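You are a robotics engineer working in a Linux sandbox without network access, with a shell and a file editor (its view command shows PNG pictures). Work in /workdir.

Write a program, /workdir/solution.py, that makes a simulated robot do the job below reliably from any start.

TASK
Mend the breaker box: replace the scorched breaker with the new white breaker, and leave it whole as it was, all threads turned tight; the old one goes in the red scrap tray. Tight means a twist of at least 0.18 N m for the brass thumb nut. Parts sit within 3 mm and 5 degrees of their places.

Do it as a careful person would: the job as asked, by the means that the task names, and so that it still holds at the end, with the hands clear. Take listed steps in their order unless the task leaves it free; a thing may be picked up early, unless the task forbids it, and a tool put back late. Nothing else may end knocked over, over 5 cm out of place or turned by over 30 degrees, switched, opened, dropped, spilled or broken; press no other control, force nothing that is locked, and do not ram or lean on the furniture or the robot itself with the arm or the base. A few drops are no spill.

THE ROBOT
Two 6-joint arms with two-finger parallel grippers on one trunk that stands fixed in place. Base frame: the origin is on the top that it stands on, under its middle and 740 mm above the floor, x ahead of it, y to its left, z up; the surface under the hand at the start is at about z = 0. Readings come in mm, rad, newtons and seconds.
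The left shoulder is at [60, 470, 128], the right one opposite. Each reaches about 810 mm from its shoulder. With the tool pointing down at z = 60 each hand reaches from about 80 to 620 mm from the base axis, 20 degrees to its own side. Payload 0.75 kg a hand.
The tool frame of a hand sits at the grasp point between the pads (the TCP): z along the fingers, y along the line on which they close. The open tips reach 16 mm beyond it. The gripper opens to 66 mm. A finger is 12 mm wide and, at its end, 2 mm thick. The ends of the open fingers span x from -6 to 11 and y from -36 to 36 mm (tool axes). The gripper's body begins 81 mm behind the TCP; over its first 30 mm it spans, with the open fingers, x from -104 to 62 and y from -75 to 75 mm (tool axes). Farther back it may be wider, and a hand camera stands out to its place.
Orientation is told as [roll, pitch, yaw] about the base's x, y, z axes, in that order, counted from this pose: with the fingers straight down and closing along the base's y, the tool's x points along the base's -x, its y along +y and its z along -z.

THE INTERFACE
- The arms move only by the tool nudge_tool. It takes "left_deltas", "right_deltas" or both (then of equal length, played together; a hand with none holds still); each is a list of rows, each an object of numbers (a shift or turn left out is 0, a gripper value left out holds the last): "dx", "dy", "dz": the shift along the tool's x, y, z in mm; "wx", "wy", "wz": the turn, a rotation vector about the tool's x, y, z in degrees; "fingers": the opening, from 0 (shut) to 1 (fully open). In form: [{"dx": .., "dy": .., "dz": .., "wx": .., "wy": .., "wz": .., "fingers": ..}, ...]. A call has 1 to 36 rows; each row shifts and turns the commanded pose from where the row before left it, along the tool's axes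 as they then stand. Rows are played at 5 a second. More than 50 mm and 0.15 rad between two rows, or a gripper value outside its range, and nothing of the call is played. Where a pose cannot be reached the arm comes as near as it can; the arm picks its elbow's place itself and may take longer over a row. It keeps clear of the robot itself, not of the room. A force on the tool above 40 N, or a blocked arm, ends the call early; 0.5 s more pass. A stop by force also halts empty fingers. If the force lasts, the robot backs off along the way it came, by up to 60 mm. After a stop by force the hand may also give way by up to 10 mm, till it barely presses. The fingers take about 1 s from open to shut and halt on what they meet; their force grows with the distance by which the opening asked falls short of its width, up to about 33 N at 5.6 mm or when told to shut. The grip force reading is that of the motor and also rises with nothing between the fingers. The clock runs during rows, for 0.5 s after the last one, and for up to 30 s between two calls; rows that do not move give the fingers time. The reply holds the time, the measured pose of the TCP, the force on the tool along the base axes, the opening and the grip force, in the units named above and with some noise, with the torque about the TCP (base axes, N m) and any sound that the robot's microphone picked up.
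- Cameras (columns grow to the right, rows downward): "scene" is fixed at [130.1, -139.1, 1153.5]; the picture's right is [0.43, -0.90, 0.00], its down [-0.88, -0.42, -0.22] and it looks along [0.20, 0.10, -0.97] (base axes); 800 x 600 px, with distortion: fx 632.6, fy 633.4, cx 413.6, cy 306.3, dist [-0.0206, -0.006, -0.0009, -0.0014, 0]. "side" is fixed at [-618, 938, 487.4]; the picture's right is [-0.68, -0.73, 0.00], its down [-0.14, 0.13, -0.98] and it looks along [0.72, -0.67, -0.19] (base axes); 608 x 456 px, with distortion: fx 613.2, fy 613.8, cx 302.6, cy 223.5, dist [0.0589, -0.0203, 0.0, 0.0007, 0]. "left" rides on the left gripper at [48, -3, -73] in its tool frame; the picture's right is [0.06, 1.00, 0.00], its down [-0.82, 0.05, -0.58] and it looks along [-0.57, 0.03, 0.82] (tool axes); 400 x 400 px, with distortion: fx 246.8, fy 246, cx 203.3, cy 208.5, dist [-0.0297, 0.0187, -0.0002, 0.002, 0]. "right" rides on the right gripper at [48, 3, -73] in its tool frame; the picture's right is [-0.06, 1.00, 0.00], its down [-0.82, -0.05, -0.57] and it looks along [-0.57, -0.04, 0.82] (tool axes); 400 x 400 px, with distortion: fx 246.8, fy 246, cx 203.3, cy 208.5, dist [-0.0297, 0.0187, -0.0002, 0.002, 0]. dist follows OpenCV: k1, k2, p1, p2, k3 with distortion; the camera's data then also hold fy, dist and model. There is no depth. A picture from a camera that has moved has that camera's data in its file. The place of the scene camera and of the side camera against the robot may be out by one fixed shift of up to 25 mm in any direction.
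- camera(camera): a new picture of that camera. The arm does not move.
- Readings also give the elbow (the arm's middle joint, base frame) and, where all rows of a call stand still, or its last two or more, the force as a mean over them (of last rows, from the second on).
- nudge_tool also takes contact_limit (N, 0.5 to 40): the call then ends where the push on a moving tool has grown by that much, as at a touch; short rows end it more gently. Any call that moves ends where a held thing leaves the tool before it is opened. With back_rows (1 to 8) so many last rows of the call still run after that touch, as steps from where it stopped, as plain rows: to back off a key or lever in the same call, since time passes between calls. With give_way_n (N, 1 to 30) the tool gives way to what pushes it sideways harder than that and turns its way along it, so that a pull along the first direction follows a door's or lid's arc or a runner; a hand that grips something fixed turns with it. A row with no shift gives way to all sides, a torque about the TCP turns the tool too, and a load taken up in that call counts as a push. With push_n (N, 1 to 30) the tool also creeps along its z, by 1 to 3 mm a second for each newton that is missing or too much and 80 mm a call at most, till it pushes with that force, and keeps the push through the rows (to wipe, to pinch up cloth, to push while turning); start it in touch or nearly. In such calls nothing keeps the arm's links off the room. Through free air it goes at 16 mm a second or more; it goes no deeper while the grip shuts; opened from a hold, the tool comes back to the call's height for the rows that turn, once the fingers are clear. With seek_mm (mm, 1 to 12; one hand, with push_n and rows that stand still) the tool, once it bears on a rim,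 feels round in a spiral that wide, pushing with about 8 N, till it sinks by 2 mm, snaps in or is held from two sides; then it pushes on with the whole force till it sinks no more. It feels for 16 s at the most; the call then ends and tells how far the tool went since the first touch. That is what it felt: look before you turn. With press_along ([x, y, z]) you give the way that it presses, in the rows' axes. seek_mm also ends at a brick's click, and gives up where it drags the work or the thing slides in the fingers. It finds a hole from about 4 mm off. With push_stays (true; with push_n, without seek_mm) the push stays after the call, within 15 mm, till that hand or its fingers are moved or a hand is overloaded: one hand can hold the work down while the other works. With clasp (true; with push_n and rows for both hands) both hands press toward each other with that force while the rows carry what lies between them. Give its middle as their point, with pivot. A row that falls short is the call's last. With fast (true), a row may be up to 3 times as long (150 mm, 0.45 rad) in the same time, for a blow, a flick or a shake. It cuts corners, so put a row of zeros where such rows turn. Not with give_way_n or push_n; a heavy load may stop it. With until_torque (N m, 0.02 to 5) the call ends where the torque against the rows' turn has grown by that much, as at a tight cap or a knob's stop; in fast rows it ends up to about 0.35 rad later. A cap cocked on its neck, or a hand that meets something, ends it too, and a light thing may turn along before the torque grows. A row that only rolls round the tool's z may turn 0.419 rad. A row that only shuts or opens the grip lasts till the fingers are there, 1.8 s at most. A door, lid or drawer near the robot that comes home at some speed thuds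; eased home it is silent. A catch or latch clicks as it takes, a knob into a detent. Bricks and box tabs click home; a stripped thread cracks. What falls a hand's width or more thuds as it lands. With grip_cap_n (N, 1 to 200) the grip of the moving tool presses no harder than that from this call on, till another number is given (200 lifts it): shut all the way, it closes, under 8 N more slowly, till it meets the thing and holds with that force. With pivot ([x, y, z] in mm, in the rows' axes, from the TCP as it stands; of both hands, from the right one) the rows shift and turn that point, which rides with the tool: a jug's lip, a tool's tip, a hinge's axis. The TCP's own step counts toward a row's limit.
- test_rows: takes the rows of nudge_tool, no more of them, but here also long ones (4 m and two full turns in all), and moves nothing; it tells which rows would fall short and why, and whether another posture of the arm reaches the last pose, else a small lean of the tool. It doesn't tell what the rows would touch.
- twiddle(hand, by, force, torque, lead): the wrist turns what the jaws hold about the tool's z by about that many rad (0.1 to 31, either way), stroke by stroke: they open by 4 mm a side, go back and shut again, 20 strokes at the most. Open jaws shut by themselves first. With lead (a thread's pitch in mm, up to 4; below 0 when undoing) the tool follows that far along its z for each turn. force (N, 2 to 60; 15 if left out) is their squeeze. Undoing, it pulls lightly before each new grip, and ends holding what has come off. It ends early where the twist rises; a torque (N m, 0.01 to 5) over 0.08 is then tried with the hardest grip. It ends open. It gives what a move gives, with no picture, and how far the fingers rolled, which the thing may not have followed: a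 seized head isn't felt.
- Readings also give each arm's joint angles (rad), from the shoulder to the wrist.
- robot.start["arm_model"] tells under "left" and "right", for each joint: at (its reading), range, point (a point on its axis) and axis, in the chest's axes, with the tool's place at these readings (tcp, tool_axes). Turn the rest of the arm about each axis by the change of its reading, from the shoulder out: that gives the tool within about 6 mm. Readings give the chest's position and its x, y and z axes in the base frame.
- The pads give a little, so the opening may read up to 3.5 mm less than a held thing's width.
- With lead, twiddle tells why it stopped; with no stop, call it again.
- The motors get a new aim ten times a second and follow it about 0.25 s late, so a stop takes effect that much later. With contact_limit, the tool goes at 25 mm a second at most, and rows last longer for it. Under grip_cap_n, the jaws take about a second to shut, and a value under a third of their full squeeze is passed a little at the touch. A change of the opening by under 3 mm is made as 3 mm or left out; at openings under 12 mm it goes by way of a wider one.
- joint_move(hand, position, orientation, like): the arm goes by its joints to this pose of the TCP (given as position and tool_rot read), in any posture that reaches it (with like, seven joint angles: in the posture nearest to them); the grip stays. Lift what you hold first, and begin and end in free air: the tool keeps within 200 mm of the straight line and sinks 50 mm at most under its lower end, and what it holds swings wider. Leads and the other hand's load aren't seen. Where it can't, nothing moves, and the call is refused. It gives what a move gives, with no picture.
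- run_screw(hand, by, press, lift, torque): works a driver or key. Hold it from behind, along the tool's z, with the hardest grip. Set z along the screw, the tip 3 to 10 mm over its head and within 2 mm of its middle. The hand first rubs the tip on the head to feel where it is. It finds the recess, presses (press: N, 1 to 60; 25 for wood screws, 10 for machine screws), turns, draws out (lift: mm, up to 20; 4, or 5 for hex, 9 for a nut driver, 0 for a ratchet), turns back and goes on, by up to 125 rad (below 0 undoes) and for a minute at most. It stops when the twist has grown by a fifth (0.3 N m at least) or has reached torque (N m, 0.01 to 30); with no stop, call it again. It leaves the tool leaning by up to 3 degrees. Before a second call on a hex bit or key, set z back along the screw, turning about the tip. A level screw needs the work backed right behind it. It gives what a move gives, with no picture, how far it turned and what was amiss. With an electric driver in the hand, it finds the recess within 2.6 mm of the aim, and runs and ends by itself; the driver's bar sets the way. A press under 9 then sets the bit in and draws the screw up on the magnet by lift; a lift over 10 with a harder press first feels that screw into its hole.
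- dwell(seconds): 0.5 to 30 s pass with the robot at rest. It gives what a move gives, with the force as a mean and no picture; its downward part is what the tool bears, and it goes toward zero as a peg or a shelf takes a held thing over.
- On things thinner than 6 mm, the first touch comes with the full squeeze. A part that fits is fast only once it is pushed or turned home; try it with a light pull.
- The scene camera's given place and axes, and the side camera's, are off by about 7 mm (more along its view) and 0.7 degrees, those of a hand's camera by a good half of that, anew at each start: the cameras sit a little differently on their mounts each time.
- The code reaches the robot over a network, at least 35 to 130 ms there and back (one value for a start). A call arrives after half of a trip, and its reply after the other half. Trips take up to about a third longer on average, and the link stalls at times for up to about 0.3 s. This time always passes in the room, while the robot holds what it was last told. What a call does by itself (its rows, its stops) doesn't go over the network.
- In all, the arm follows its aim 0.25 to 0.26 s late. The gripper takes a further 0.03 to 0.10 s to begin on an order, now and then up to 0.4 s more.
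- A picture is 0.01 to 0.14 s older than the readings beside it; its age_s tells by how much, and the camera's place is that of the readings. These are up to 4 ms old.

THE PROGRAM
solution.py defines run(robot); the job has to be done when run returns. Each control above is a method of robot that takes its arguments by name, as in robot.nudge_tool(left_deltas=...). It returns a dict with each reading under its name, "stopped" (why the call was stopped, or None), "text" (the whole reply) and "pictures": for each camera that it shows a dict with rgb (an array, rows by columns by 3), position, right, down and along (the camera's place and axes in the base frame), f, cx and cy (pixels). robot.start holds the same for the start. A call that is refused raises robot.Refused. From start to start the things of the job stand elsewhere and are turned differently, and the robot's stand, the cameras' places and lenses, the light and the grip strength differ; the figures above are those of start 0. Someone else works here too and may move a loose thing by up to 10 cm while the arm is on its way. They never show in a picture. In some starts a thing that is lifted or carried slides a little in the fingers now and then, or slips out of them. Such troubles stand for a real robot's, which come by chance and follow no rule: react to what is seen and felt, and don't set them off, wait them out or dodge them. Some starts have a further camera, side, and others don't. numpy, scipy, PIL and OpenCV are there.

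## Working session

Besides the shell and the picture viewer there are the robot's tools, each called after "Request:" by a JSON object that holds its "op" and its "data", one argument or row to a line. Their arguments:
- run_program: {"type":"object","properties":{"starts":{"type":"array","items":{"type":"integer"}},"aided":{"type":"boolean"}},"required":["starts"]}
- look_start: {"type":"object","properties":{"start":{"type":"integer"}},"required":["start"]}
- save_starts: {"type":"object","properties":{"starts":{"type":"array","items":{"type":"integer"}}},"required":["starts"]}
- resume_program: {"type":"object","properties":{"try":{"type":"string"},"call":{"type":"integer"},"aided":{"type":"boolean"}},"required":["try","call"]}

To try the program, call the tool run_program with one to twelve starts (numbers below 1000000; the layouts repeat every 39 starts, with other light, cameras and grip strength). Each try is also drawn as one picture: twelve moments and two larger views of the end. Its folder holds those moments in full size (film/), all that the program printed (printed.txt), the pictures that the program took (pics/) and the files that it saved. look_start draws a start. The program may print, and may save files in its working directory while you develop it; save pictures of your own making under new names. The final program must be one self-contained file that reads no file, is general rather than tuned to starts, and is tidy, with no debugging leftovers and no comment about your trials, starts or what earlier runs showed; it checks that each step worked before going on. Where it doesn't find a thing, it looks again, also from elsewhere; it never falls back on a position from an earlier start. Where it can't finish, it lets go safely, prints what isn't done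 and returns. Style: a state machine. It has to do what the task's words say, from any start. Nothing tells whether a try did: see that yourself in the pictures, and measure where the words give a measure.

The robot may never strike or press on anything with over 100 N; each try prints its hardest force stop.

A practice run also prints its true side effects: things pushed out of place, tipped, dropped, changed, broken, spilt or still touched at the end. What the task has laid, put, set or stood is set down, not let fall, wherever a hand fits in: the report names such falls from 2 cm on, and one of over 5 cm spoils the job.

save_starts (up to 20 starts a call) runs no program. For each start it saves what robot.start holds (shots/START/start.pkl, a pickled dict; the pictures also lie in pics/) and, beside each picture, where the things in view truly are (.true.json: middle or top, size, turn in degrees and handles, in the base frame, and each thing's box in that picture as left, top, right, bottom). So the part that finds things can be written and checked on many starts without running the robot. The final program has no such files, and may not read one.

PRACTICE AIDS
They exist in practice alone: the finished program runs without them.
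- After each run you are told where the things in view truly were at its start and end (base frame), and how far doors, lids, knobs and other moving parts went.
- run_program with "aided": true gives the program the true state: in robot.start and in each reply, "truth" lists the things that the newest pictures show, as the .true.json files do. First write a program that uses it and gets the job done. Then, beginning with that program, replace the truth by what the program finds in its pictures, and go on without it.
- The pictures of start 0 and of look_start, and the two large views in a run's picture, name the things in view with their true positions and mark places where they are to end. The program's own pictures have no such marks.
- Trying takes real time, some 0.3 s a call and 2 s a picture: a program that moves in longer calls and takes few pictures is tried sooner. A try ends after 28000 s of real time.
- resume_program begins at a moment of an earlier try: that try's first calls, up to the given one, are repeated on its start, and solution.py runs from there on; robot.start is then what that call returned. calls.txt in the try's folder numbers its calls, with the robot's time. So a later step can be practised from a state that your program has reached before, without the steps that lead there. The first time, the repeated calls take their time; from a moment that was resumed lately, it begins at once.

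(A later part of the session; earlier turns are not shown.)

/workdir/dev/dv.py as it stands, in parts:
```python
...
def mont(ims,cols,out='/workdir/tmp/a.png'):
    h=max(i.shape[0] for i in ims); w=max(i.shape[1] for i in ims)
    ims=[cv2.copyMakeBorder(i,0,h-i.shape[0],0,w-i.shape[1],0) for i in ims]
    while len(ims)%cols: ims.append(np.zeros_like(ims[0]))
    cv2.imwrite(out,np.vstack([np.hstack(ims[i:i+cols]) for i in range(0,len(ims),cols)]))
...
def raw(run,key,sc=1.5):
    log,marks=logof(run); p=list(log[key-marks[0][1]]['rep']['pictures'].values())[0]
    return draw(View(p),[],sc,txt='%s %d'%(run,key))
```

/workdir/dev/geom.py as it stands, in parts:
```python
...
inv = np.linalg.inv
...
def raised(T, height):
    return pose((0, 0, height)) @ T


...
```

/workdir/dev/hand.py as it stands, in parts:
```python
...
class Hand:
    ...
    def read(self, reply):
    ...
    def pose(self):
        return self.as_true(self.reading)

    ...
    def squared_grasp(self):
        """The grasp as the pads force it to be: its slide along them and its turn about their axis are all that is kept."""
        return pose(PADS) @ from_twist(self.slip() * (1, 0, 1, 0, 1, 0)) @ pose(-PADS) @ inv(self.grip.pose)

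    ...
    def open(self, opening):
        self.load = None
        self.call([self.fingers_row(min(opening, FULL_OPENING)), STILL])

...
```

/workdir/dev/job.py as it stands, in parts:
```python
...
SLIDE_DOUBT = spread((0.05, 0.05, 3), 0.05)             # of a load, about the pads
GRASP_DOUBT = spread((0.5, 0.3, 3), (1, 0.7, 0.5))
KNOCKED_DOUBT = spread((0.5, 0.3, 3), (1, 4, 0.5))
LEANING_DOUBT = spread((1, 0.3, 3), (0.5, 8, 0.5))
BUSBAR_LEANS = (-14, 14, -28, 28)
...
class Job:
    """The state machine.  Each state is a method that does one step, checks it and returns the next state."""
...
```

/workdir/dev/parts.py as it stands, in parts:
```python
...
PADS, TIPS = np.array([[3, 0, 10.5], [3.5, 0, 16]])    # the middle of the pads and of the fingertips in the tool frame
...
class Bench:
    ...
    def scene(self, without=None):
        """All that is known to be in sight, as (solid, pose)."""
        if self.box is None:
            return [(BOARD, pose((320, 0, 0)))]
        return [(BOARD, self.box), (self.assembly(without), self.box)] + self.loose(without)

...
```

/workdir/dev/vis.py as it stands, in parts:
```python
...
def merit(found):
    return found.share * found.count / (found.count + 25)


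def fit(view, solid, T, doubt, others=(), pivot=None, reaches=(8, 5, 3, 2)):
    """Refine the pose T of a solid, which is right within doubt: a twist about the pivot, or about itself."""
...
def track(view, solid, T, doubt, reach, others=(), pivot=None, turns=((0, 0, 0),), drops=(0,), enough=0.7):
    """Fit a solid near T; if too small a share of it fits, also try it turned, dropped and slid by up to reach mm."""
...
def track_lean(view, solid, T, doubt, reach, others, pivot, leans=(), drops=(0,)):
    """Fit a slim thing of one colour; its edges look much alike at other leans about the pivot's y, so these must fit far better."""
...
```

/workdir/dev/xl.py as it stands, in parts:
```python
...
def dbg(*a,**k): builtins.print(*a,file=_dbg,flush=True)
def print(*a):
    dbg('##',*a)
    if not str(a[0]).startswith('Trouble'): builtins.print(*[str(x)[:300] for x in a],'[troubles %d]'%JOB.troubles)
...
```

```bash
cd /workdir; cat tmp/h.py tmp/c3.py dev/xl.py dev/bx.sh dev/sub.py dev/tr.sh dev/sh.sh dev/lg.py dev/dv.py; cat tmp/o1.txt tmp/o2.txt | tail; ls /tmp/bash_jobs.1000/c90462737e87; ps aux | grep c3
```

```text
# replay held episodes with the present follow_load:  h.py parts(comma) [verbose] ; VAR=file to patch
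import os; os.environ['OMP_NUM_THREADS']='1'; os.environ['OPENBLAS_NUM_THREADS']='1'
exec(open('/workdir/dev/dv.py').read())
cv2.setNumThreads(1)
if os.environ.get('VAR'): exec(open(os.environ['VAR']).read())
import multiprocessing as mp
def job_at(ep,k):
    r=_R(); r.start=ep['start']; j=Job(r); th,hs,d,side,part=pickle.loads(k['snap']); by={t.name:t for t in things(j)}
    for n,a in th.items(): by[n].__dict__.update(a)
    for s,H in j.hands.items(): H.__dict__.update(hs[s]); H.load=by.get(H.load); H.grip=H.grip and Grip(*H.grip)
    j.hand=j.hands[side]; j.part=by.get(part); r.camera=lambda camera:{'pictures':{side:k['pic']}}
    return j
def play(ep,show=None):
    out=[]; keep=None; misses=0; t0=time.process_time()
    for k in ep['looks']:
        j=job_at(ep,k); H=j.hand
        if not H.holds(): break
        if keep is None: H.grip=Grip(*ep['grip']); H.grasp=ep['grasp0']; H.upright=H.grasp[:3,2]; H.jolted=True; H.knocked=False; H.share=0
        else: H.__dict__.update(keep)
        if k['misses']>max(misses,1): H.jolted=H.knocked=True
        misses=k['misses']
        v=H.look()
        if not os.environ.get('OLD'): j.follow_load(v)
        else: H.grasp=k['grasp']
        keep={a:getattr(H,a) for a in('grasp','upright','jolted','knocked','share','grip')}
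        if show is not None: show.append(draw(v,H.carried,1.2,txt='%s %d'%(ep['run'],k['i']),others=j.bench.scene()))
        e=None if k['true'] is None else np.r_[apply(H.grasp,H.load.middle)-k['true'],tilt_of(k['pose']@H.grasp)-k['tilt']]
        out.append((k['i'],k['state'],misses,e,tw(pose(-PADS)@H.grasp@H.grip.pose@pose(PADS)),getattr(j,'note','')))
    return ep['run'],ep['part'],out,time.process_time()-t0
def episodes(names):
    return [e for f in sorted(glob.glob('/workdir/tmp/eps_*.pkl')) for e in pickle.load(open(f,'rb')) if any(n in e['part'] for n in names) and any(k['true'] is not None for k in e['looks'])]
if __name__=='__main__':
    eps=episodes(sys.argv[1].split(',')); res=mp.Pool(2).map(play,eps,1); pickle.dump(res,open('/workdir/tmp/res.pkl','wb'))
    for name in sorted({r[1].split()[-1] for r in res}):
        E=np.array([o[3] for r in res if r[1].endswith(name) for o in r[2] if o[3] is not None]); 
        print(name,len(E),'mean',E.mean(0),'sd',E.std(0),'>2:',(np.abs(E[:,:3])>2).sum(0),'>3.5:',(np.abs(E)>3.5).sum(0),'cpu/look %.2f'%(sum(r[3] for r in res if r[1].endswith(name))/sum(len(r[2]) for r in res if r[1].endswith(name))))
    if len(sys.argv)>2:
        for run,part,out,_ in res:
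            bad=[o for o in out if o[3] is not None and (np.abs(o[3])>(2.5,2.5,3,4)).any()]
            if bad: print(run[:3],run[9:],part.split()[0],' '.join('%d%s(%.0f %.0f %.0f|%.0f)'%(o[0],'*'*(o[2]>1),*o[3]) for o in bad[:7]))
# dataset of held episodes
exec(open('/workdir/dev/dv.py').read())
TRUE={'cover':'grey breaker cover','busbar':'orange busbar','scorched breaker':'scorched breaker','new breaker':'new white breaker','left thumb nut':'brass thumb nut','right thumb nut':'brass thumb nut'}
for run in sys.argv[1:]:
    log,marks=logof(run); eps=[]
    lifts=[m for m in marks if m[0].startswith('lift'+os.environ.get('P',''))]
    for m in lifts:
        th,hs,d,side,part=pickle.loads(m[2]); h=hs[side]
        nxt=[k for k in marks if k[1]>m[1] and k[0].startswith(('take','search','screw','unscrew','end','fasten'))][0][1]
        ep=dict(run=run,start={k:v for k,v in {**marks[0][3],**log[0]['rep']}.items() if k not in('pictures','truth')},part=part,side=side,grasp0=h['grasp'],grip=h['grip'],looks=[]); ins=False
        for i in range(m[1],min(nxt+1,len(log))):
            l=log[i]
            if 'snap' not in l: continue
            hh=pickle.loads(l['snap'])[1][side]
            if hh['load']!=part or l['kw']['camera']!=side: continue
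            st=[k for k in marks if k[1]<i][-1][0]
            ep['looks'].append(dict(i=i,state=st.split(':')[0]))
        if not ep['looks']: continue
        for k in ep['looks']:
            i=k['i']; j,v=revive(run,i); H=j.hand; k['pic']=log[i]['rep']['pictures'][side]; k['snap']=log[i]['snap']; k['misses']=H.load.misses; k['pose0']=H.pose.copy(); c0=H.shift.copy()
            try: j.look(wide=True)
            except Trouble: pass
            k['pose']=H.pose.copy(); k['grasp']=H.grasp.copy(); k['true']=None
            tr=log[i]['rep'].get('truth',[]); c=[x for x in tr if x['name']=='wooden breaker case']; t=[x for x in tr if x['name']==TRUE[part]]
            if c and t and k['state'] in('insert','press_home') and (H.shift!=c0).any():
                t=min(t,key=lambda x:np.linalg.norm(np.array(x['centre'])-H.pose[:3,3])); c=c[0]
                k['true']=apply(inv(H.pose)@j.bench.box@inv(flat(*c['centre'][:2],0,c['yaw']+90)),t['centre']); k['tilt']=t['tilt']; k['yaw']=t['yaw']-c['yaw']
        eps.append(ep)
    pickle.dump(eps,open('/workdir/tmp/eps_%s.pkl'%run,'wb')); _logs.clear(); print(run,len(eps),flush=True)
# dev: experiment layer (logging, checkpoints)
import pickle,builtins,base64,time,traceback
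_dbg=open('dbg.txt','w')
def dbg(*a,**k): builtins.print(*a,file=_dbg,flush=True)
def print(*a):
    dbg('##',*a)
    if not str(a[0]).startswith('Trouble'): builtins.print(*[str(x)[:300] for x in a],'[troubles %d]'%JOB.troubles)
np.set_printoptions(precision=1,suppress=True,linewidth=200)
def tw(T): v=to_twist(T); return np.r_[v[:3],np.degrees(v[3:])]
def extra(rep): return {k:v for k,v in rep.items() if v is not None and not k.startswith(('left_','right_','chest','right joints','left joints','text','pictures','truth','hardest','stops so','time_s'))}
class Rec:
    def __init__(s, robot): s._r=robot; s.start=robot.start; s.Refused=robot.Refused; s.log=[dict(name='start',kw={},rep=robot.start)]; s.base=0
    def __getattr__(s, n):
        f=getattr(s._r,n)
        def g(**kw):
            rep=f(**kw); s.log.append(dict(name=n,kw=kw,rep=rep))
            e=extra(rep) if n!='camera' else None
            if e: dbg('   !',s.n,str(e)[:200])
            return rep
        return g
    @property
    def n(s): return s.base+len(s.log)-1
JOB=None
def things(j): return [*j.bench.parts,j.bench.tray,j.bench.case]
def sname(solid):
    if JOB is None: return '?'
    return next((t.name for t in things(JOB) if t.solid is solid),'box')
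TRUE={'cover':'grey breaker cover','busbar':'orange busbar','scorched breaker':'scorched breaker','new breaker':'new white breaker','left thumb nut':'brass thumb nut','right thumb nut':'brass thumb nut','scrap tray':'red scrap tray','main switch':'grey main switch','lighting breaker':'cream lighting breaker'}
def truth(name):
    for l in JOB.robot.log[::-1][:12]:
        t=[x for x in l['rep'].get('truth',[]) if x['name']==TRUE.get(name)]
        if t: return [(x['centre'],x['yaw'],x['tilt']) for x in t]
ATTR=('place','seat','last_seen','astray','done','loosened','misses')
def snapshot(j):
    th={t.name:{k:getattr(t,k) for k in ATTR if hasattr(t,k)} for t in things(j)}
    hs={s:{**{k:v for k,v in H.__dict__.items() if k not in('robot','arm','reply')},'load':H.load and H.load.name,'grip':H.grip and tuple(H.grip)} for s,H in j.hands.items()}
    d={k:v for k,v in j.__dict__.items() if k not in('robot','hands','bench','hand','part')}
    return pickle.dumps((th,hs,d,j.hand.side,j.part and j.part.name))
def restore(j,blob):
    th,hs,d,side,part=pickle.loads(blob); by={t.name:t for t in things(j)}
    for n,a in th.items(): by[n].__dict__.update(a)
    for s,H in j.hands.items():
        H.__dict__.update(hs[s]); H.load=by.get(H.load); H.grip=H.grip and Grip(*H.grip); H.reply=j.robot.start
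    j.__dict__.update(d); j.hand=j.hands[side]; j.part=by.get(part)
_track=track
def track(view,solid,T,doubt,reach,others=(),pivot=None,*a,**k):
    t0=time.process_time(); f=_track(view,solid,T,doubt,reach,others,pivot,*a,**k); P=T if pivot is None else pivot
    if f.count or sname(solid)!='box': dbg('   %d %s %.2f %d'%(JOB.robot.n,sname(solid),f.share,f.count),tw(inv(P)@f.pose@inv(T)@P),'%.1fs'%(time.process_time()-t0))
    return f
_detect=Bench.detect
def _d(self,view,thing,*a):
    t0=time.process_time(); f=_detect(self,view,thing,*a)
    dbg('   %d detect %s %.2f %d'%(JOB.robot.n,thing.name,f.share,f.count),None if f.pose is None else (apply(f.pose,thing.middle),round(yaw_of(f.pose)),round(tilt_of(f.pose))),truth(thing.name) or '','%.1fs'%(time.process_time()-t0)); return f
Bench.detect=_d
_hl=Hand.look
def _l(self):
    v=_hl(self); self.robot.log[-1]['snap']=snapshot(JOB); return v
Hand.look=_l
_settle=Hand.settle
def _s(self,goal,*a,**k):
    n=self.robot.n; _settle(self,goal,*a,**k)
    if self.robot.n-n>5: dbg('   settle',self.robot.n-n,self.miss(goal,a[3] if len(a)>3 else (0,0,0))*[1,1,1,57.3,57.3,57.3])
Hand.settle=_s
_pd=Hand.push
def _p(self,force,*a,**k):
    z=self.pose[:3,3]; _pd(self,force,*a,**k); dbg('   push',force,k or '','d',self.pose[:3,3]-z,'F',self.force,'at',self.load and tw(inv(JOB.bench.box@self.load.home)@self.pose@self.grasp))
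Hand.push=_p
_sink=Job.sink
def _k(self):
    n=self.robot.n; o=lambda:tw(inv(self.bench.box@self.hand.load.home)@self.hand.pose@self.hand.grasp); a=o(); ok=_sink(self); dbg('   sink',ok,self.robot.n-n,a,o(),self.hand.force); return ok
Job.sink=_k
_pg=Job.plan_grip
def _g(self,part):
    t0=time.process_time(); h,g,o=_pg(self,part); dbg('   grip',h.side,'lean',g.lean,g.fitting,'open',o,'tilt %.0f yaw %.0f'%(hand_tilt(self.bench.pose_of(part)@g.pose),hand_yaw(self.bench.pose_of(part)@g.pose)),'%.1fs'%(time.process_time()-t0)); return h,g,o
Job.plan_grip=_g
_ps=Job.plan_spot
def _q(self,part):
    t0=time.process_time(); T=_ps(self,part); dbg('   spot',T[:3,3],'tilt %.0f hand %.0f'%(tilt_of(T),hand_tilt(T@inv(self.hand.grasp))),'%.1fs'%(time.process_time()-t0)); return T
Job.plan_spot=_q
_st=Job.stroke
def _t(self,nut,*a,**k):
    _st(self,nut,*a,**k); dbg('   stroke',a,'wrist %.0f h %.1f tq %.2f w %.1f'%(self.hand.wrist,nut.height,self.hand.twist,self.hand.width))
Job.stroke=_t
_tu=Job.turn_until
def _u(self,*a):
    n=len(self.robot.log); h=self.part.height; ok=_tu(self,*a); dbg('   turn h %.1f'%h,ok,' '.join('%d'%round(100*l['rep'][self.hand.side+'_wrist_torque'][2]) for l in self.robot.log[n:])); return ok
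Job.turn_until=_u
_tl=track_lean
def track_lean(view,solid,T,*a):
    t0=time.process_time(); f=_tl(view,solid,T,*a); dbg('   %d busbar %.2f %d'%(JOB.robot.n,f.share,f.count),tw(inv(T)@f.pose),'tilt %.0f'%tilt_of(f.pose),'%.1fs'%(time.process_time()-t0)); return f
def run(robot):
    global JOB
    robot=Rec(robot); state='choose'
    if RESUME:
        state,robot.base,blob,model=pickle.loads(base64.b64decode(RESUME)); state=THEN or state; robot.start={**model,**robot.start}
    job=JOB=Job(robot); model={k:v for k,v in robot.start.items() if k not in('pictures','truth','text')}
    if RESUME: restore(job,blob)
    marks=[]; state=getattr(job,state)
    try:
        while state:
            nm=state.__name__
            if nm!='choose':
                marks.append((nm+':'+(job.part.name.split()[0] if job.part else ''),robot.n,snapshot(job),model)); dbg('==',marks[-1][0],robot.n,'t',job.hand.reply['time_s'],'shift',job.hand.shift,np.degrees(turn_vector(job.hand.tilt)))
            if nm==STOP: break
            state=job.step(state)
            if nm not in('choose','take') and job.part and truth(job.part.name): dbg('   true',truth(job.part.name))
    except Exception as e:
        print('EXC',[(f.name,f.lineno) for f in traceback.extract_tb(e.__traceback__)][-5:],repr(e))
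    finally:
        dbg('cpu',time.process_time()); marks.append(('end',robot.n,snapshot(job),model)); pickle.dump(marks,open('marks.pkl','wb')); pickle.dump(robot.log,open('log.pkl','wb'))
STOP=None
#!/bin/bash
# dev build:  [X=extra.py] bx.sh [run state[#k] [then]]
cd /workdir; (cat dev/head.py dev/geom.py; echo; echo; cat dev/vis.py; echo; echo; cat dev/hand.py; echo; echo; cat dev/parts.py; echo; echo; cat dev/job.py dev/xl.py; python3 - $1 $2 $3 <<'Q'
import sys,pickle,base64
a=sys.argv[1:]
if a:
    nm,_,k=a[1].partition('#')
    m=[m for m in pickle.load(open('runs/%s/marks.pkl'%a[0],'rb')) if m[0]==nm][int(k or 0)]
    print('RESUME=%r'%base64.b64encode(pickle.dumps((m[0].split(':')[0],)+m[1:]))); print('THEN=%r'%(a[2] if len(a)>2 else None)); print('resume',a[0],'call',m[1],file=sys.stderr)
else: print('RESUME=None')
Q
[ -n "$X" ] && cat $X) > solution.py; python3 -m py_compile solution.py
def sub(p,pairs):
    p='/workdir/dev/'+p; s=open(p).read()
    for a,b in pairs:
        assert s.count(a)==1,(p,a[:60],s.count(a)); s=s.replace(a,b)
    open(p,'w').write(s)
def redef(p,name,new,indent='    '):
    """replace the whole def of that name"""
    import re
    p='/workdir/dev/'+p; s=open(p).read()
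    m=re.search(r'^%sdef %s\(.*?(?=^(?:%s(?:def |@|# ----)|\S)|\Z)'%(indent,name,indent),s,re.S|re.M) if indent else re.search(r'^def %s\(.*?(?=^\S|\Z)(?<=\n)'%name,s[:],re.S|re.M)
    assert m,name
    old=m.group(0); tail=old[len(old.rstrip('\n')):]
    s=s[:m.start()]+(new.strip('\n')+tail if new else '')+s[m.end():]; open(p,'w').write(s)
#!/bin/bash
# troubles of a run
for d in /workdir/runs/$1_*; do echo "$(basename $d): $(awk '/^==/{s=$2" "$3} /^## /{sub(/^## (Trouble: )?/,""); printf "[%s] %s ", s, $0}' $d/dbg.txt | sed 's/the //g' | cut -c1-${2:-600})"; done
#!/bin/bash
# show dbg between call numbers:  sh.sh run from to
awk -v a=$2 -v b=$3 '/^==/{n=$3} n>=a && n<=b' /workdir/runs/$1/dbg.txt | sed -E 's/ shift .*//; s/ [0-9.]+s$//; s/ +/ /g; s/\[ /[/g' | cut -c1-${4:-170}
import pickle,sys,numpy as np
np.set_printoptions(precision=1,suppress=True,linewidth=220)
log=pickle.load(open('/workdir/runs/%s/log.pkl'%sys.argv[1],'rb'))
for i in range(int(sys.argv[2]),min(int(sys.argv[3]),len(log))):
    l=log[i]; r=l['rep']
    if l['name']=='camera': print(i,'cam',l['kw']['camera']); continue
    if l['name']!='nudge_tool': print(i,l['name'],l['kw']); continue
    s='left' if 'left_deltas' in l['kw'] else 'right'; d=l['kw'][s+'_deltas']
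    print(i,s[0],len(d),np.array([sum(x.get(k,0) for x in d) for k in('dx','dy','dz','wx','wy','wz')]),[round(x['fingers']*66) for x in d if 'fingers' in x] or '',{k:v for k,v in l['kw'].items() if 'deltas' not in k} or '','->',r[s+'_position'],np.degrees(r[s+'_tool_rot']),'F',r[s+'_contact_force'],'tz',r[s+'_wrist_torque'][2],'w',r[s+'_grip_width'],r['time_s'],r['stopped'] or '',
      {k:v for k,v in r.items() if not k.startswith(("left joints","right joints","left_","right_",'chest','text','pictures','truth','stop','time','hardest'))} or '')
# dev helpers
import sys,pickle,os,glob,time
for _f in ('head','geom','vis','hand','parts','job'): exec(open(f'/workdir/dev/{_f}.py').read())
np.set_printoptions(precision=1,suppress=True,linewidth=200)
def tw(T): v=to_twist(T); return np.r_[v[:3],np.degrees(v[3:])]
def rd(rep,side): return pose(rep[side+'_position'],Rotation.from_euler('xyz',rep[side+'_tool_rot']).as_matrix()@TOOL_DOWN)
def shots(path):
    log=pickle.load(open(path,'rb')); last=log[0]['rep']; out=[]
    for i,l in enumerate(log[1:],1):
        if l['name']=='camera':
            side=l['kw']['camera']
            out.append(dict(i=i,side=side,tag=l.get('tag'),pic=l['rep']['pictures'][side],rep=last,truth=l['rep'].get('truth')))
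        elif 'left_position' in l['rep']: last=l['rep']
    return out
def handview(s,mount,T=None):
    T=rd(s['rep'],s['side']) if T is None else T; v=View(s['pic'],T@mount); w=s['rep'][s['side']+'_grip_width']
    v.free[v.shadow([apply(T,(FINGER_HULL+(0,w/2,0))*(1,k,1)) for k in(-1,1)])]=0; return v
def draw(view,items,sc=2,rot=True,txt='',others=()):
    im=(255*(view.smooth[...,::-1]/255.)**.7).astype(np.uint8); im=cv2.resize(im,None,fx=sc,fy=sc,interpolation=cv2.INTER_CUBIC)
    for k,(solid,T) in enumerate(items):
        if T is None: continue
        o=Outline(view,solid,T,[x for j,x in enumerate(items) if j!=k and x[1] is not None]+list(others))
        if len(o.points)==0: continue
        px,n,off,w=o.edges(view,T,2); ok=((np.abs(off)<.9)&(w>.1)).any(1)
        for u,g in zip(px,ok): cv2.circle(im,tuple(int(round(((v+.5)*sc-.5)*16)) for v in u),16 if sc>1.3 else 10,(0,255,0) if g else (255,0,255),-1,cv2.LINE_AA,4)
    if rot and im.shape[0]==im.shape[1]: im=cv2.rotate(im,cv2.ROTATE_180)
    cv2.putText(im,txt,(4,16),0,.5,(0,255,255),1); return im
def mont(ims,cols,out='/workdir/tmp/a.png'):
    h=max(i.shape[0] for i in ims); w=max(i.shape[1] for i in ims)
    ims=[cv2.copyMakeBorder(i,0,h-i.shape[0],0,w-i.shape[1],0) for i in ims]
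    while len(ims)%cols: ims.append(np.zeros_like(ims[0]))
    cv2.imwrite(out,np.vstack([np.hstack(ims[i:i+cols]) for i in range(0,len(ims),cols)]))
ATTR=('place','seat','last_seen','astray','done','loosened','misses')
def things(j): return [*j.bench.parts,j.bench.tray,j.bench.case]
class _R: pass
_logs={}
def logof(run):
    if run not in _logs: _logs[run]=(pickle.load(open('/workdir/runs/%s/log.pkl'%run,'rb')),pickle.load(open('/workdir/runs/%s/marks.pkl'%run,'rb')))
    return _logs[run]
def revive(run,key):
    """job at a mark (name or name#k) or at the picture of call number key; gives job, view"""
    log,marks=logof(run); r=_R(); r.start={**marks[0][3],**log[0]['rep']}; j=Job(r); base=marks[0][1]
    if isinstance(key,str): nm,_,k=key.partition('#'); blob=[m for m in marks if m[0]==nm][int(k or 0)][2]
    else: blob=log[key-base]['snap']
    th,hs,d,side,part=pickle.loads(blob); by={t.name:t for t in things(j)}
    for n,a in th.items(): by[n].__dict__.update(a)
    for s,H in j.hands.items(): H.__dict__.update(hs[s]); H.load=by.get(H.load); H.grip=H.grip and Grip(*H.grip)
    j.__dict__.update(d); j.hand=j.hands[side]; j.part=by.get(part)
    if isinstance(key,str): return j,None
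    r.camera=lambda camera: log[key-base]['rep']; return j,j.hand.look()
def overlay(run,key,sc=1.5,fix=True):
    j,v=revive(run,key)
    if fix:
        try: v=j.look(wide=True)
        except Trouble: pass
    return draw(v,j.bench.scene()[1:]+j.hand.carried,sc,txt='%s %d'%(run,key))
def raw(run,key,sc=1.5):
    log,marks=logof(run); p=list(log[key-marks[0][1]]['rep']['pictures'].values())[0]
    return draw(View(p),[],sc,txt='%s %d'%(run,key))
023_start37 13
025_start20 10
025_start40 13
025_start42 10
025_start44 10
025_start46 10
025_start47 10
025_start49 10
025_start52 10
025_start53 11
pid
stderr
stdout
waiter
agent    11967  0.0  0.0   4320  2640 ?        S    15:40   0:00 grep c3
```

```bash
cd /workdir; python3 - <<'Q'
import glob,re,numpy as np,collections
np.set_printoptions(precision=1,suppress=True,linewidth=200)
D=collections.defaultdict(list)
for f in sorted(glob.glob('runs/02[4569]_*/dbg.txt')):
    st=None
    for l in open(f):
        if l.startswith('=='): st=l.split()[1]; n=l.split()[2]
        if st and st.startswith('press_home') and l.startswith('   push') and ' at [' in l:
            force=float(l.split()[1]); v=np.array(l.split(' at [')[1].split(']')[0].split(),float)
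            D[st].append((f.split('/')[1],n,force,v))
for st,L in D.items():
    V=np.array([x[3] for x in L]); print(st,len(L),'mean',V.mean(0),'sd',V.std(0))
    for x in L:
        v=x[3]
        if np.hypot(*v[:2])>3 or v[2]<-3.5: print('   ',*x)
Q
```

```text
press_home:new 189 mean [ 0.4  1.   0.3  0.3 -0.1  0. ] sd [0.3 0.7 0.6 0.4 0.3 0.1]
    026_start101 334 16.0 [ 0.8  2.9 -0.3  0.5 -0.3  0.1]
press_home:busbar 193 mean [ 0.9  0.8 -0.8  1.2 -0.8  0.2] sd [2.1 0.7 3.3 0.9 0.6 0.2]
    026_start89 392 23.0 [ 0.4  1.2 -4.3  1.8 -1.1  0.2]
    026_start89 392 1.0 [ 0.3  0.9 -4.2  1.3 -0.6  0.3]
    026_start94 402 23.0 [ 0.7  0.4 -3.8  2.2 -1.1  0.3]
    026_start94 402 1.0 [ 0.6  0.3 -3.9  1.7 -0.8  0.3]
    029_start119 452 10.0 [ 2.6  3.1 -2.5  0.3  0.3  0.1]
    029_start119 452 16.0 [ 5.6  3.8 -3.4  0.9 -0.3 -0. ]
    029_start119 452 23.0 [ 16.5   4.9 -10.1   2.4  -1.7  -0.8]
    029_start119 452 30.0 [ 18.9   3.  -29.9   2.4  -2.2   0.1]
    029_start119 452 1.0 [ 15.2  -0.1 -29.8   0.9  -0.7  -1.1]
press_home:cover 46 mean [-0.   0.5  0.  -0.  -0.1  0.1] sd [0.6 0.6 0.9 0.4 0.4 0.2]
press_home:right 46 mean [-0.  -0.2  6.1 -0.2  0.2 -0. ] sd [0.2 0.3 0.5 0.3 0.3 0.4]
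press_home:left 46 mean [-0.   0.6  6.2 -0.2 -0.1 -0. ] sd [0.3 0.5 0.7 0.6 0.5 0.2]
```

```bash
cd /workdir; dev/sh.sh 029_start119 400 600 200 | head -90
```

```text
== take:busbar 400 t 627.2
 grip right lean 0 True open 53.0 tilt 5 yaw 1
 404 box 0.71 589 [0.5 1.4 -1.1 0.3 0.2 0.3]
 404 busbar 0.86 77 [0.4 0.8 -0.9 0.1 0.8 0. ] tilt 6
 406 box 0.64 259 [-0.6 0.6 0.2 0.1 -0.3 0.3]
 406 busbar 1.00 92 [-0.3 0.1 0.5 0.4 0.4 0.1] tilt 7
 410 box 0.65 99 [0.7 -0.6 -0.1 -0.5 -1.2 -0.6]
 410 busbar 0.99 74 [0.3 -0. 0.3 -0.1 0.2 -0.1] tilt 7
 settle 7 [0. -1.1 1. 1. -0.1 -0. ]
== lift:busbar 418 t 649.3
 420 busbar 0.74 48 [0. 0. 0.2 -0. 0. 0. ]
 420 busbar 1.00 63 [-0. 0.6 -0.2 0.5 0.2 -0.3] tilt 8
 420 box 0.52 135 [0.2 0.1 0.6 -0.1 -0.3 -0.1]
 true [([185.0, -5.0, 32.0], -90.0, 5)]
== insert:busbar 420 t 651.3
 423 busbar 0.51 36 [-0. -2. 7.7 0.8 0. -0.1]
 423 busbar 0.76 51 [3.4 -0.8 -12.4 -0.3 -1.6 -0.3] tilt 1
 423 box 0.93 376 [-0.1 -3.3 1.3 -0.5 0.3 -0.9]
 425 busbar 0.50 34 [-0. 0. -0.3 -0. 0. -0. ]
 425 busbar 0.50 34 [1.9 -2. -0.9 -1.3 -2.6 -0.7] tilt 3
 425 box 0.87 548 [0.1 0.9 -0.6 -0. -0. 0.2]
 429 busbar 0.64 43 [-0. 0. 0.3 -0. -0. -0. ]
 429 busbar 0.71 47 [-0. -0.2 0.7 -0.1 -1.2 -0.2] tilt 1
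 429 box 0.90 632 [-0.1 0. 0.1 -0. -0.1 0. ]
 432 busbar 0.48 32 [0. 0. 0.2 0. 0. -0. ]
 432 busbar 0.48 32 [-0. -0.9 -0.3 -0.5 0.3 -0.4] tilt 1
 432 box 0.91 521 [0.1 -0.3 -0. 0. 0.1 -0. ]
 settle 9 [-0. 0.9 -0.7 -0.6 0.1 0. ]
 442 busbar 0.54 38 [-0. -1.9 6.1 0.7 0. -0. ]
 442 busbar 0.35 18 [-0. 4.4 -2.2 3.1 -0.8 0.2] tilt 4
 442 box 0.88 498 [0. 0.1 0.2 -0.1 -0.2 0.1]
 settle 8 [0.4 -0.4 1.1 -0.2 -0.6 -0.2]
 sink True 2 [-0.4 0.4 11.9 0.2 0.6 0.2] [-0.4 -0.2 4.2 -0.5 1. 0.1] [-5.9 -7.8 -1.2]
 true [([348.0, -43.0, 84.0], -90.0, 3)]
== press_home:busbar 452 t 688.1
 push 10 d [2.3 2.7 -6.6] F [2.7 2.6 11.7] at [2.6 3.1 -2.5 0.3 0.3 0.1]
 push 16 d [2.5 0.1 -0.9] F [4. 5. 18.4] at [5.6 3.8 -3.4 0.9 -0.3 -0. ]
 push 23 d [9.6 -0.2 -6.6] F [7.9 7.2 21.3] at [16.5 4.9 -10.1 2.4 -1.7 -0.8]
 push 30 d [2. -1.8 -19.8] F [9.6 6.2 33.6] at [18.9 3. -29.9 2.4 -2.2 0.1]
 ! 457 {'heard': 'pop'}
 push 1 d [-2.4 -1.9 0.1] F [2. -2. 4.2] at [15.2 -0.1 -29.8 0.9 -0.7 -1.1]
 458 busbar 0.48 11 [-0.2 0.5 8.2 -0.4 -0. -0.1]
 458 busbar 0.32 9 [0.6 -0. 0.3 -0. -0.7 0. ] tilt 2
 458 box 0.52 251 [-0.2 0.2 -0.4 -0.3 -0.2 0.4]
 ! 459 {'heard': 'snap'}
 464 box 0.73 544 [0.4 -0.5 0.2 0.3 0.1 -0.4]
 464 busbar 0.28 25 [-0.1 -0.2 2.1 0.1 -0. -0.2]
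## Trouble: the busbar is not in its place.
 true [([355.0, -44.0, 71.0], -90.0, 90)]
== recover:busbar 464 t 708.6
 true [([355.0, -44.0, 71.0], -90.0, 90)]
== search:busbar 466 t 711.9
 469 box 0.81 466 [0.6 0.1 0.5 0.1 -0.1 -0.5]
 469 busbar 0.40 48 [0.1 -0.6 3. -0. 0. 0.2]
 469 detect busbar 0.53 50 (array([351.4, -44.8, 87.6]), -3, 18) [([355.0, -44.0, 71.0], -90.0, 90)]
 474 box 0.76 411 [0.1 -0.5 0.2 -0. 0.1 -0.1]
 474 busbar 0.23 27 [-0.4 -0.4 0.1 0.1 0. 0.4]
 474 detect busbar 0.42 42 (array([345.3, -48.7, 103.9]), -1, 20) [([355.0, -44.0, 71.0], -90.0, 90)]
 477 busbar 0.00 0 [0. 0. 0. 0. 0. -0.]
 477 detect busbar 0.00 0 (array([347.3, -45.2, 88.1]), -12, 42) [([355.0, -44.0, 71.0], -90.0, 90)]
 480 box 0.83 459 [-1.7 2.8 0.7 -0.2 0.1 0.5]
 480 busbar 0.60 6 [-0.4 0.3 -2.5 -0.3 -0.3 0.6]
 480 detect busbar 0.50 24 (array([342.5, -56.3, 85.3]), 16, 46) [([355.0, -44.0, 71.0], -90.0, 90)]
 484 box 0.78 489 [1.2 -1.3 0.3 0.4 1. 1. ]
 484 busbar 0.52 29 [-0. -0.1 0.2 0.9 0.1 -0.6]
 484 detect busbar 0.98 46 (array([372. , -64.1, 48.9]), 177, 104) [([355.0, -44.0, 71.0], -90.0, 90)]
 487 box 0.74 437 [-0.7 2.7 -0.9 -0.1 -0.4 1.3]
 487 busbar 0.47 43 [0.2 0.1 3.5 -0.5 0.1 0.2]
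 487 detect busbar 0.58 60 (array([351.6, -45.1, 72.7]), 1, 33) [([355.0, -44.0, 71.0], -90.0, 90)]
 490 busbar 0.00 0 [0. 0. 0. 0. 0. -0.]
 490 detect busbar 0.00 0 (array([347.3, -45.2, 88.1]), -12, 42) [([355.0, -44.0, 71.0], -90.0, 90)]
 494 box 1.00 41 [-0. 0.6 2.4 -0.3 -1.4 0.1]
 494 busbar 0.00 0 [0. 0. 0. 0. 0. -0.]
 494 detect busbar 0.00 0 (array([347.3, -45.2, 88.1]), -12, 42) [([355.0, -44.0, 71.0], -90.0, 90)]
 497 box 0.67 378 [0.6 -2.1 -0.8 0.1 -0.4 -0.3]
 497 busbar 0.20 15 [0.3 0. 0.4 -0. 0.4 -0.4]
 497 detect busbar 0.73 73 (array([346.4, -61.1, 114.3]), 0, 26) [([355.0, -44.0, 71.0], -90.0, 90)]
 500 box 0.74 455 [-0.6 -0.2 -0.1 0. 0.1 0.3]
 500 busbar 0.35 33 [0.3 -0. 2.9 -0.2 0.1 0.5]
 500 detect busbar 0.60 57 (array([374.8, -63.3, 65. ]), 3, 22) [([355.0, -44.0, 71.0], -90.0, 90)]
 504 box 0.87 334 [-1. -0.3 1. 0.4 -0.9 -0.6]
 504 busbar 0.00 0 [0. 0. 0. 0. 0. -0.]
 504 detect busbar 0.00 0 (array([347.3, -45.2, 88.1]), -12, 42) [([355.0, -44.0, 71.0], -90.0, 90)]
 507 busbar 0.00 0 [0. 0. 0. 0. 0. -0.]
 507 detect busbar 0.00 0 (array([347.3, -45.2, 88.1]), -12, 42) [([355.0, -44.0, 71.0], -90.0, 90)]
## Trouble: the busbar was not found.
 true [([355.0, -44.0, 71.0], -90.0, 90)]
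== recover:busbar 507 t 825.8
 true [([355.0, -44.0, 71.0], -90.0, 90)]
== search:busbar 509 t 829.2
```

```bash
cd /workdir; dev/sh.sh 029_start119 509 620 200 | grep -v " box " | head -60; cat > tmp/v1.py <<'Q'
exec(open('/workdir/dev/dv.py').read())
R='029_start119'
mont([raw(R,k,1.2) for k in (423,442,458,464,469,474,487,497)],4)
Q
python3 tmp/v1.py
```

```text
== search:busbar 509 t 829.2
 513 busbar 0.49 47 [-1.4 -0.3 10.4 -0.1 -0.6 0.2]
 513 detect busbar 0.63 61 (array([351.5, -45.9, 87.1]), -3, 19) [([355.0, -44.0, 71.0], -90.0, 90)]
 516 busbar 0.47 45 [-0. -0.6 3.5 0.4 -0.1 0.5]
 516 detect busbar 0.57 58 (array([346.6, -45.8, 87. ]), 0, 36) [([355.0, -44.0, 71.0], -90.0, 90)]
 521 busbar 0.22 19 [-0.3 -0.4 0.2 0.1 -0.1 0.3]
 521 detect busbar 0.41 41 (array([344.9, -49.5, 100.7]), -1, 18) [([355.0, -44.0, 71.0], -90.0, 90)]
 524 busbar 0.00 0 [0. 0. 0. 0. 0. -0.]
 524 detect busbar 0.00 0 (array([347.3, -45.2, 88.1]), -12, 42) [([355.0, -44.0, 71.0], -90.0, 90)]
 527 busbar 0.47 9 [2.2 -2.9 1.7 1.3 1.7 -2.8]
 527 detect busbar 0.50 20 (array([342.1, -56.5, 84.2]), 13, 48) [([355.0, -44.0, 71.0], -90.0, 90)]
 531 busbar 0.52 30 [-0.1 -0.1 0.7 0.9 0.2 -0.6]
 531 detect busbar 0.94 46 (array([372.4, -64.2, 50.5]), -4, 90) [([355.0, -44.0, 71.0], -90.0, 90)]
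 534 busbar 0.55 42 [-0.6 0. 6.5 0.2 -0.5 0.4]
 534 detect busbar 0.60 58 (array([351.6, -40. , 81.5]), -5, 19) [([355.0, -44.0, 71.0], -90.0, 90)]
 537 busbar 0.00 0 [0. 0. 0. 0. 0. -0.]
 537 detect busbar 0.00 0 (array([347.3, -45.2, 88.1]), -12, 42) [([355.0, -44.0, 71.0], -90.0, 90)]
 541 busbar 0.00 0 [0. 0. 0. 0. 0. -0.]
 541 detect busbar 0.00 0 (array([347.3, -45.2, 88.1]), -12, 42) [([355.0, -44.0, 71.0], -90.0, 90)]
 544 busbar 0.30 24 [0.2 0. 0.4 -0.1 0.5 -0.7]
 544 detect busbar 0.66 47 (array([345.9, -64. , 115.7]), 7, 32) [([355.0, -44.0, 71.0], -90.0, 90)]
 547 busbar 0.36 36 [0.3 -0. 2.6 -0.2 0. 0.5]
 547 detect busbar 0.62 59 (array([375. , -63.1, 66. ]), 2, 20) [([355.0, -44.0, 71.0], -90.0, 90)]
 551 busbar 0.00 0 [0. 0. 0. 0. 0. -0.]
 551 detect busbar 0.00 0 (array([347.3, -45.2, 88.1]), -12, 42) [([355.0, -44.0, 71.0], -90.0, 90)]
 554 busbar 0.00 0 [0. 0. 0. 0. 0. -0.]
 554 detect busbar 0.00 0 (array([347.3, -45.2, 88.1]), -12, 42) [([355.0, -44.0, 71.0], -90.0, 90)]
## Trouble: the busbar was not found.
 true [([355.0, -44.0, 71.0], -90.0, 90)]
== recover:busbar 554 t 941.2
 true [([355.0, -44.0, 71.0], -90.0, 90)]
== search:busbar 556 t 944.6
 560 busbar 0.46 45 [-0.1 -0.4 3.8 -0.2 0. 0.2]
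 560 detect busbar 0.67 65 (array([349.8, -48.6, 95.6]), 8, 26) [([355.0, -44.0, 71.0], -90.0, 90)]
 563 busbar 0.45 48 [-0. -0.8 3.8 0.4 -0.1 0.5]
 563 detect busbar 0.57 69 (array([353. , -43.6, 70.3]), 1, 10) [([355.0, -44.0, 71.0], -90.0, 90)]
 568 busbar 0.20 24 [-0.4 -0.5 0.4 0.1 -0.2 0.2]
 568 detect busbar 0.40 41 (array([345.2, -50.3, 104.2]), -1, 20) [([355.0, -44.0, 71.0], -90.0, 90)]
 571 busbar 0.00 0 [0. 0. 0. 0. 0. -0.]
 571 detect busbar 0.00 0 (array([347.3, -45.2, 88.1]), -12, 42) [([355.0, -44.0, 71.0], -90.0, 90)]
 574 busbar 0.59 13 [-1.9 2.1 6.3 -1.3 -1.5 2.3]
 574 detect busbar 0.59 20 (array([340.7, -49.3, 82.1]), 6, 18) [([355.0, -44.0, 71.0], -90.0, 90)]
 578 busbar 0.45 26 [0.3 0.2 0.2 0. 0.3 -0.3]
 578 detect busbar 0.92 45 (array([372. , -64.5, 49.4]), 176, 105) [([355.0, -44.0, 71.0], -90.0, 90)]
 581 busbar 0.55 43 [0.2 -0.2 4.2 -0.6 -0.2 0.1]
 581 detect busbar 0.67 62 (array([372.9, -53.7, 49.7]), 4, 111) [([355.0, -44.0, 71.0], -90.0, 90)]
 true [([355.0, -44.0, 71.0], -90.0, 90)]
== take:busbar 581 t 1014.3
## Trouble: the busbar cannot be gripped as it lies.
== recover:busbar 581 t 1014.3
 true [([355.0, -44.0, 71.0], -90.0, 90)]
== search:busbar 583 t 1024.8
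 587 busbar 0.32 32 [-2. -0.7 2.5 0.5 -0.8 -1.6]
 587 detect busbar 0.67 66 (array([373.4, -41.2, 64.8]), 15, 114) [([355.0, -44.0, 71.0], -90.0, 90)]
 590 busbar 0.24 20 [-0.2 -0.6 0.1 0.2 -0.1 0.4]
 590 detect busbar 0.73 72 (array([372.6, -41.3, 65.3]), -28, 115) [([355.0, -44.0, 71.0], -90.0, 90)]
 true [([355.0, -44.0, 71.0], -90.0, 90)]
== take:busbar 590 t 1040.2
## Trouble: the busbar cannot be gripped as it lies.
== recover:busbar 590 t 1040.2
```

View /workdir/tmp/a.png

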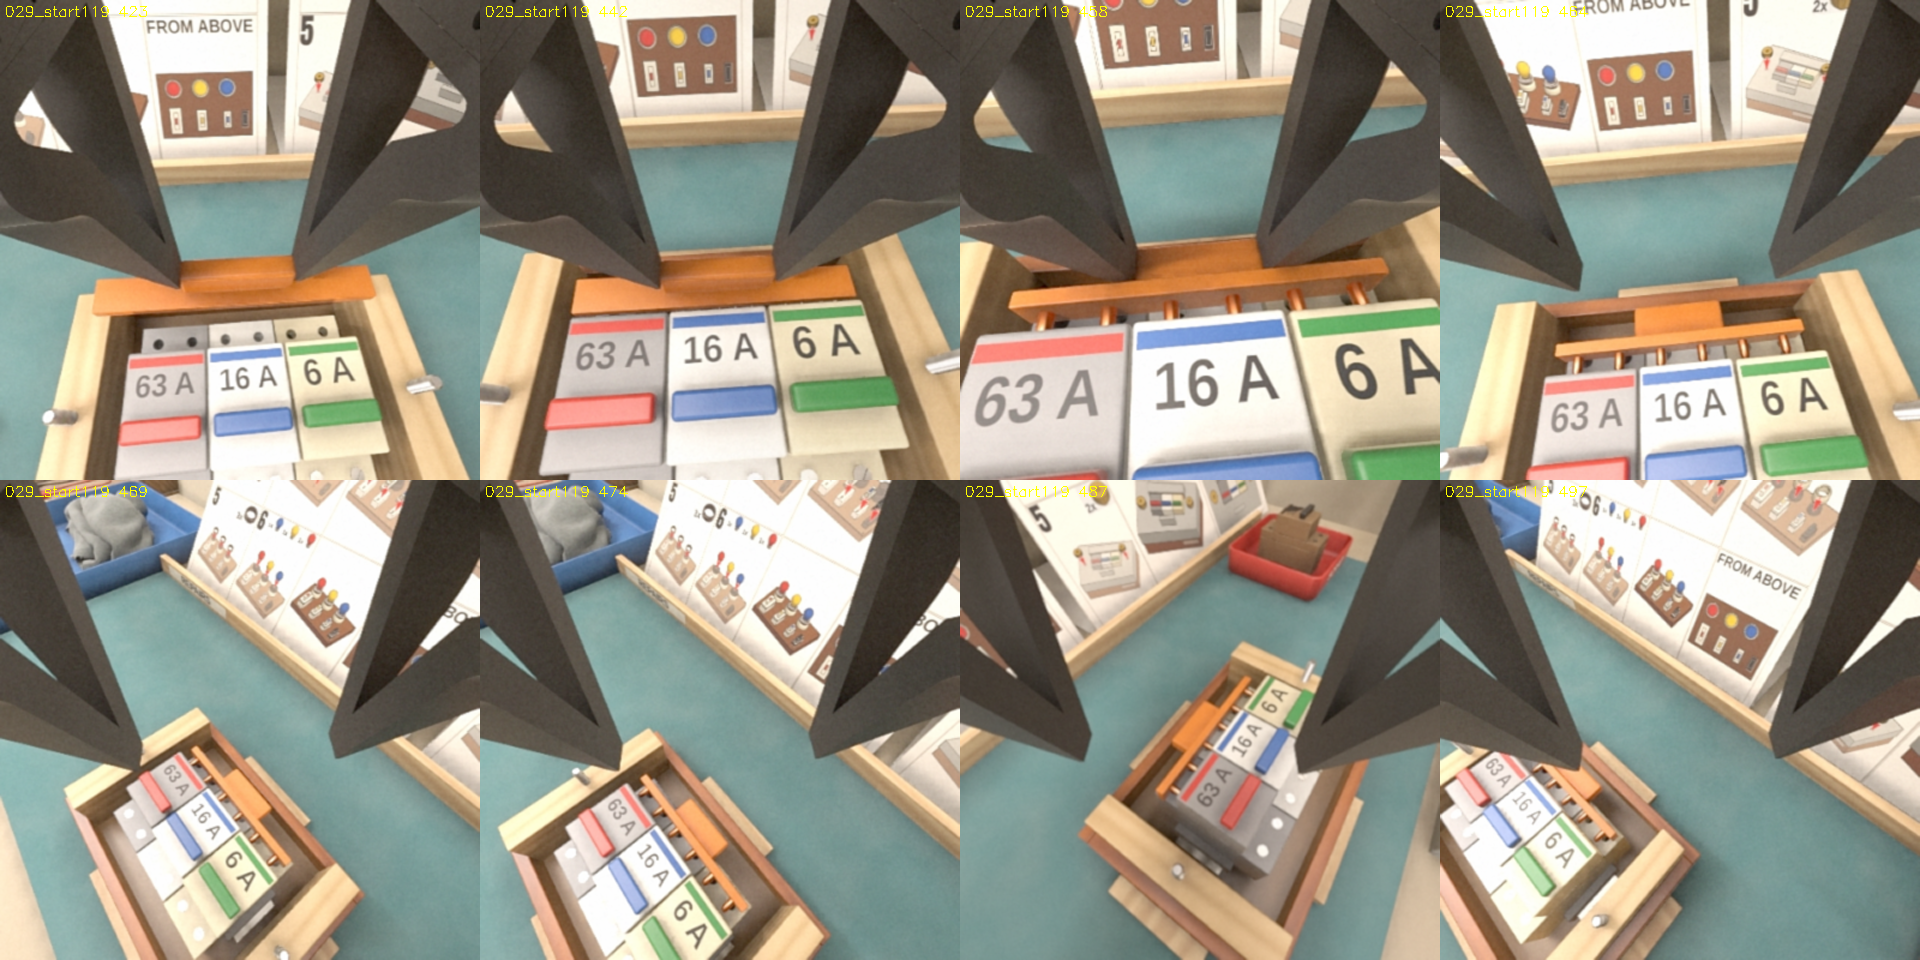

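```bash
cd /workdir; sleep 420; cat /tmp/bash_jobs.1000/c90462737e87/rc; tail -n 3 tmp/o1.txt tmp/o2.txt
```

```text
==> tmp/o1.txt <==
026_start80 11
026_start89 13
026_start90 10

==> tmp/o2.txt <==
029_start118 10
029_start119 8
029_start120 10cat: /tmp/bash_jobs.1000/c90462737e87/rc: No such file or directory
```

```bash
cd /workdir; cat > tmp/va.py <<'Q'
def track_drop(view, solid, T, others, pivot, drops, enough):
    """Fit a solid that is at T or, if too small a share of it fits there, may have slid down by any of these drops."""
    near = fit(view, solid, T, SLIDE_DOUBT, others, pivot)
    if near.share > enough:
        return near
    far = max((fit(view, solid, raised(T, -drop), SLIDE_DOUBT, others, pivot, (5, 3, 2)) for drop in drops), key=merit)
    return far if merit(far) > merit(near) + 0.06 else near
def follow_load(self, view):
        hand, part, others = self.hand, self.hand.load, self.bench.scene()
        pads, drops, least = hand.pose @ pose(PADS), (0, 5, 10, 15), 30 - 10 * part.is_nut
        found = track_drop(view, part.solid, hand.pose @ hand.grasp, others, pads, (-6,-3,3,6,9,12,15), 0.9 * hand.share)
        if hand.jolted or found.share < 0.9 * hand.share:
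            T = hand.pose @ hand.squared_grasp()
            if part is self.bench.busbar:
                free = track_lean(view, part.solid, T, LEANING_DOUBT, 6, others, pads, BUSBAR_LEANS if hand.jolted else (), drops)
            else:
                doubt, leans = (KNOCKED_DOUBT, range(-16, 17, 8)) if hand.knocked else (GRASP_DOUBT, (0,))
                free = track(view, part.solid, T, doubt, 4, others, pads, [(0, lean, 0) for lean in leans], drops, 0.6)
            if free.count > least and free.share > found.share + (0 if hand.jolted else 0.15):
                found = free
        self.note='%.2f/%.2f'%(found.share,hand.share)
        if found.share > 0.45 and found.count > least:
            hand.grasp, hand.share = inv(hand.pose) @ found.pose, max(found.share, hand.share)
            hand.jolted = hand.knocked = False
Job.follow_load=follow_load
Q
sleep 200; cat /tmp/bash_jobs.1000/c90462737e87/rc; time python3 tmp/h.py busbar v
```

```text
0
busbar 432 mean [-0.4 -0.1  1.2 -1.2] sd [1.6 0.7 3.5 4.8] >2: [29 11 45] >3.5: [24  0 36 26] cpu/look 1.07
022 20 busbar 442*(0 -0 -0|4)
023 25 busbar 587(-8 -0 10|-8) 589(-5 -1 9|-8) 592(-6 -1 10|-7) 599(-4 -1 10|-7) 604(-3 -1 10|-4)
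023 25 busbar 656(-8 -1 8|-3) 658(-8 -2 19|-4) 661(-9 -2 19|-3) 666(-8 -2 19|-4) 668(-8 -2 18|-4) 676(-9 -2 24|-13)
023 25 busbar 712(-6 1 7|-4) 714(-4 -0 7|-5) 717(-3 -0 7|-4) 722(-3 -1 7|-3) 729(-3 -0 8|-4)
023 26 busbar 406(2 2 -4|-0)
023 26 busbar 490(-9 2 7|-5) 492(-5 2 7|-5) 496(-5 2 7|-5) 499(-5 2 14|-4) 506(-5 3 15|-5) 519(-9 2 21|-27)
023 26 busbar 565(-6 -1 10|-7) 567(-4 -0 6|-4) 570(-4 -1 6|-4) 575(-4 1 15|-2) 581(-4 1 15|-3)
025 53 busbar 417(2 2 -3|0) 419(2 2 -3|-2) 422(2 2 -4|-1) 429(2 2 -3|-1)
026 106 busbar 365(-0 0 3|0)
026 89 busbar 385(-0 -0 3|-1)
026 94 busbar 397(-0 -0 4|0)
029 119 busbar 423(-1 -0 4|-3) 425(-1 -0 4|-3) 429(-2 -1 4|-4) 432(-2 -0 4|-3) 442(-2 -3 10|-4) 458(-9 -3 31|-92)
real	4m42.205s
user	9m5.716s
sys	0m1.909s
```

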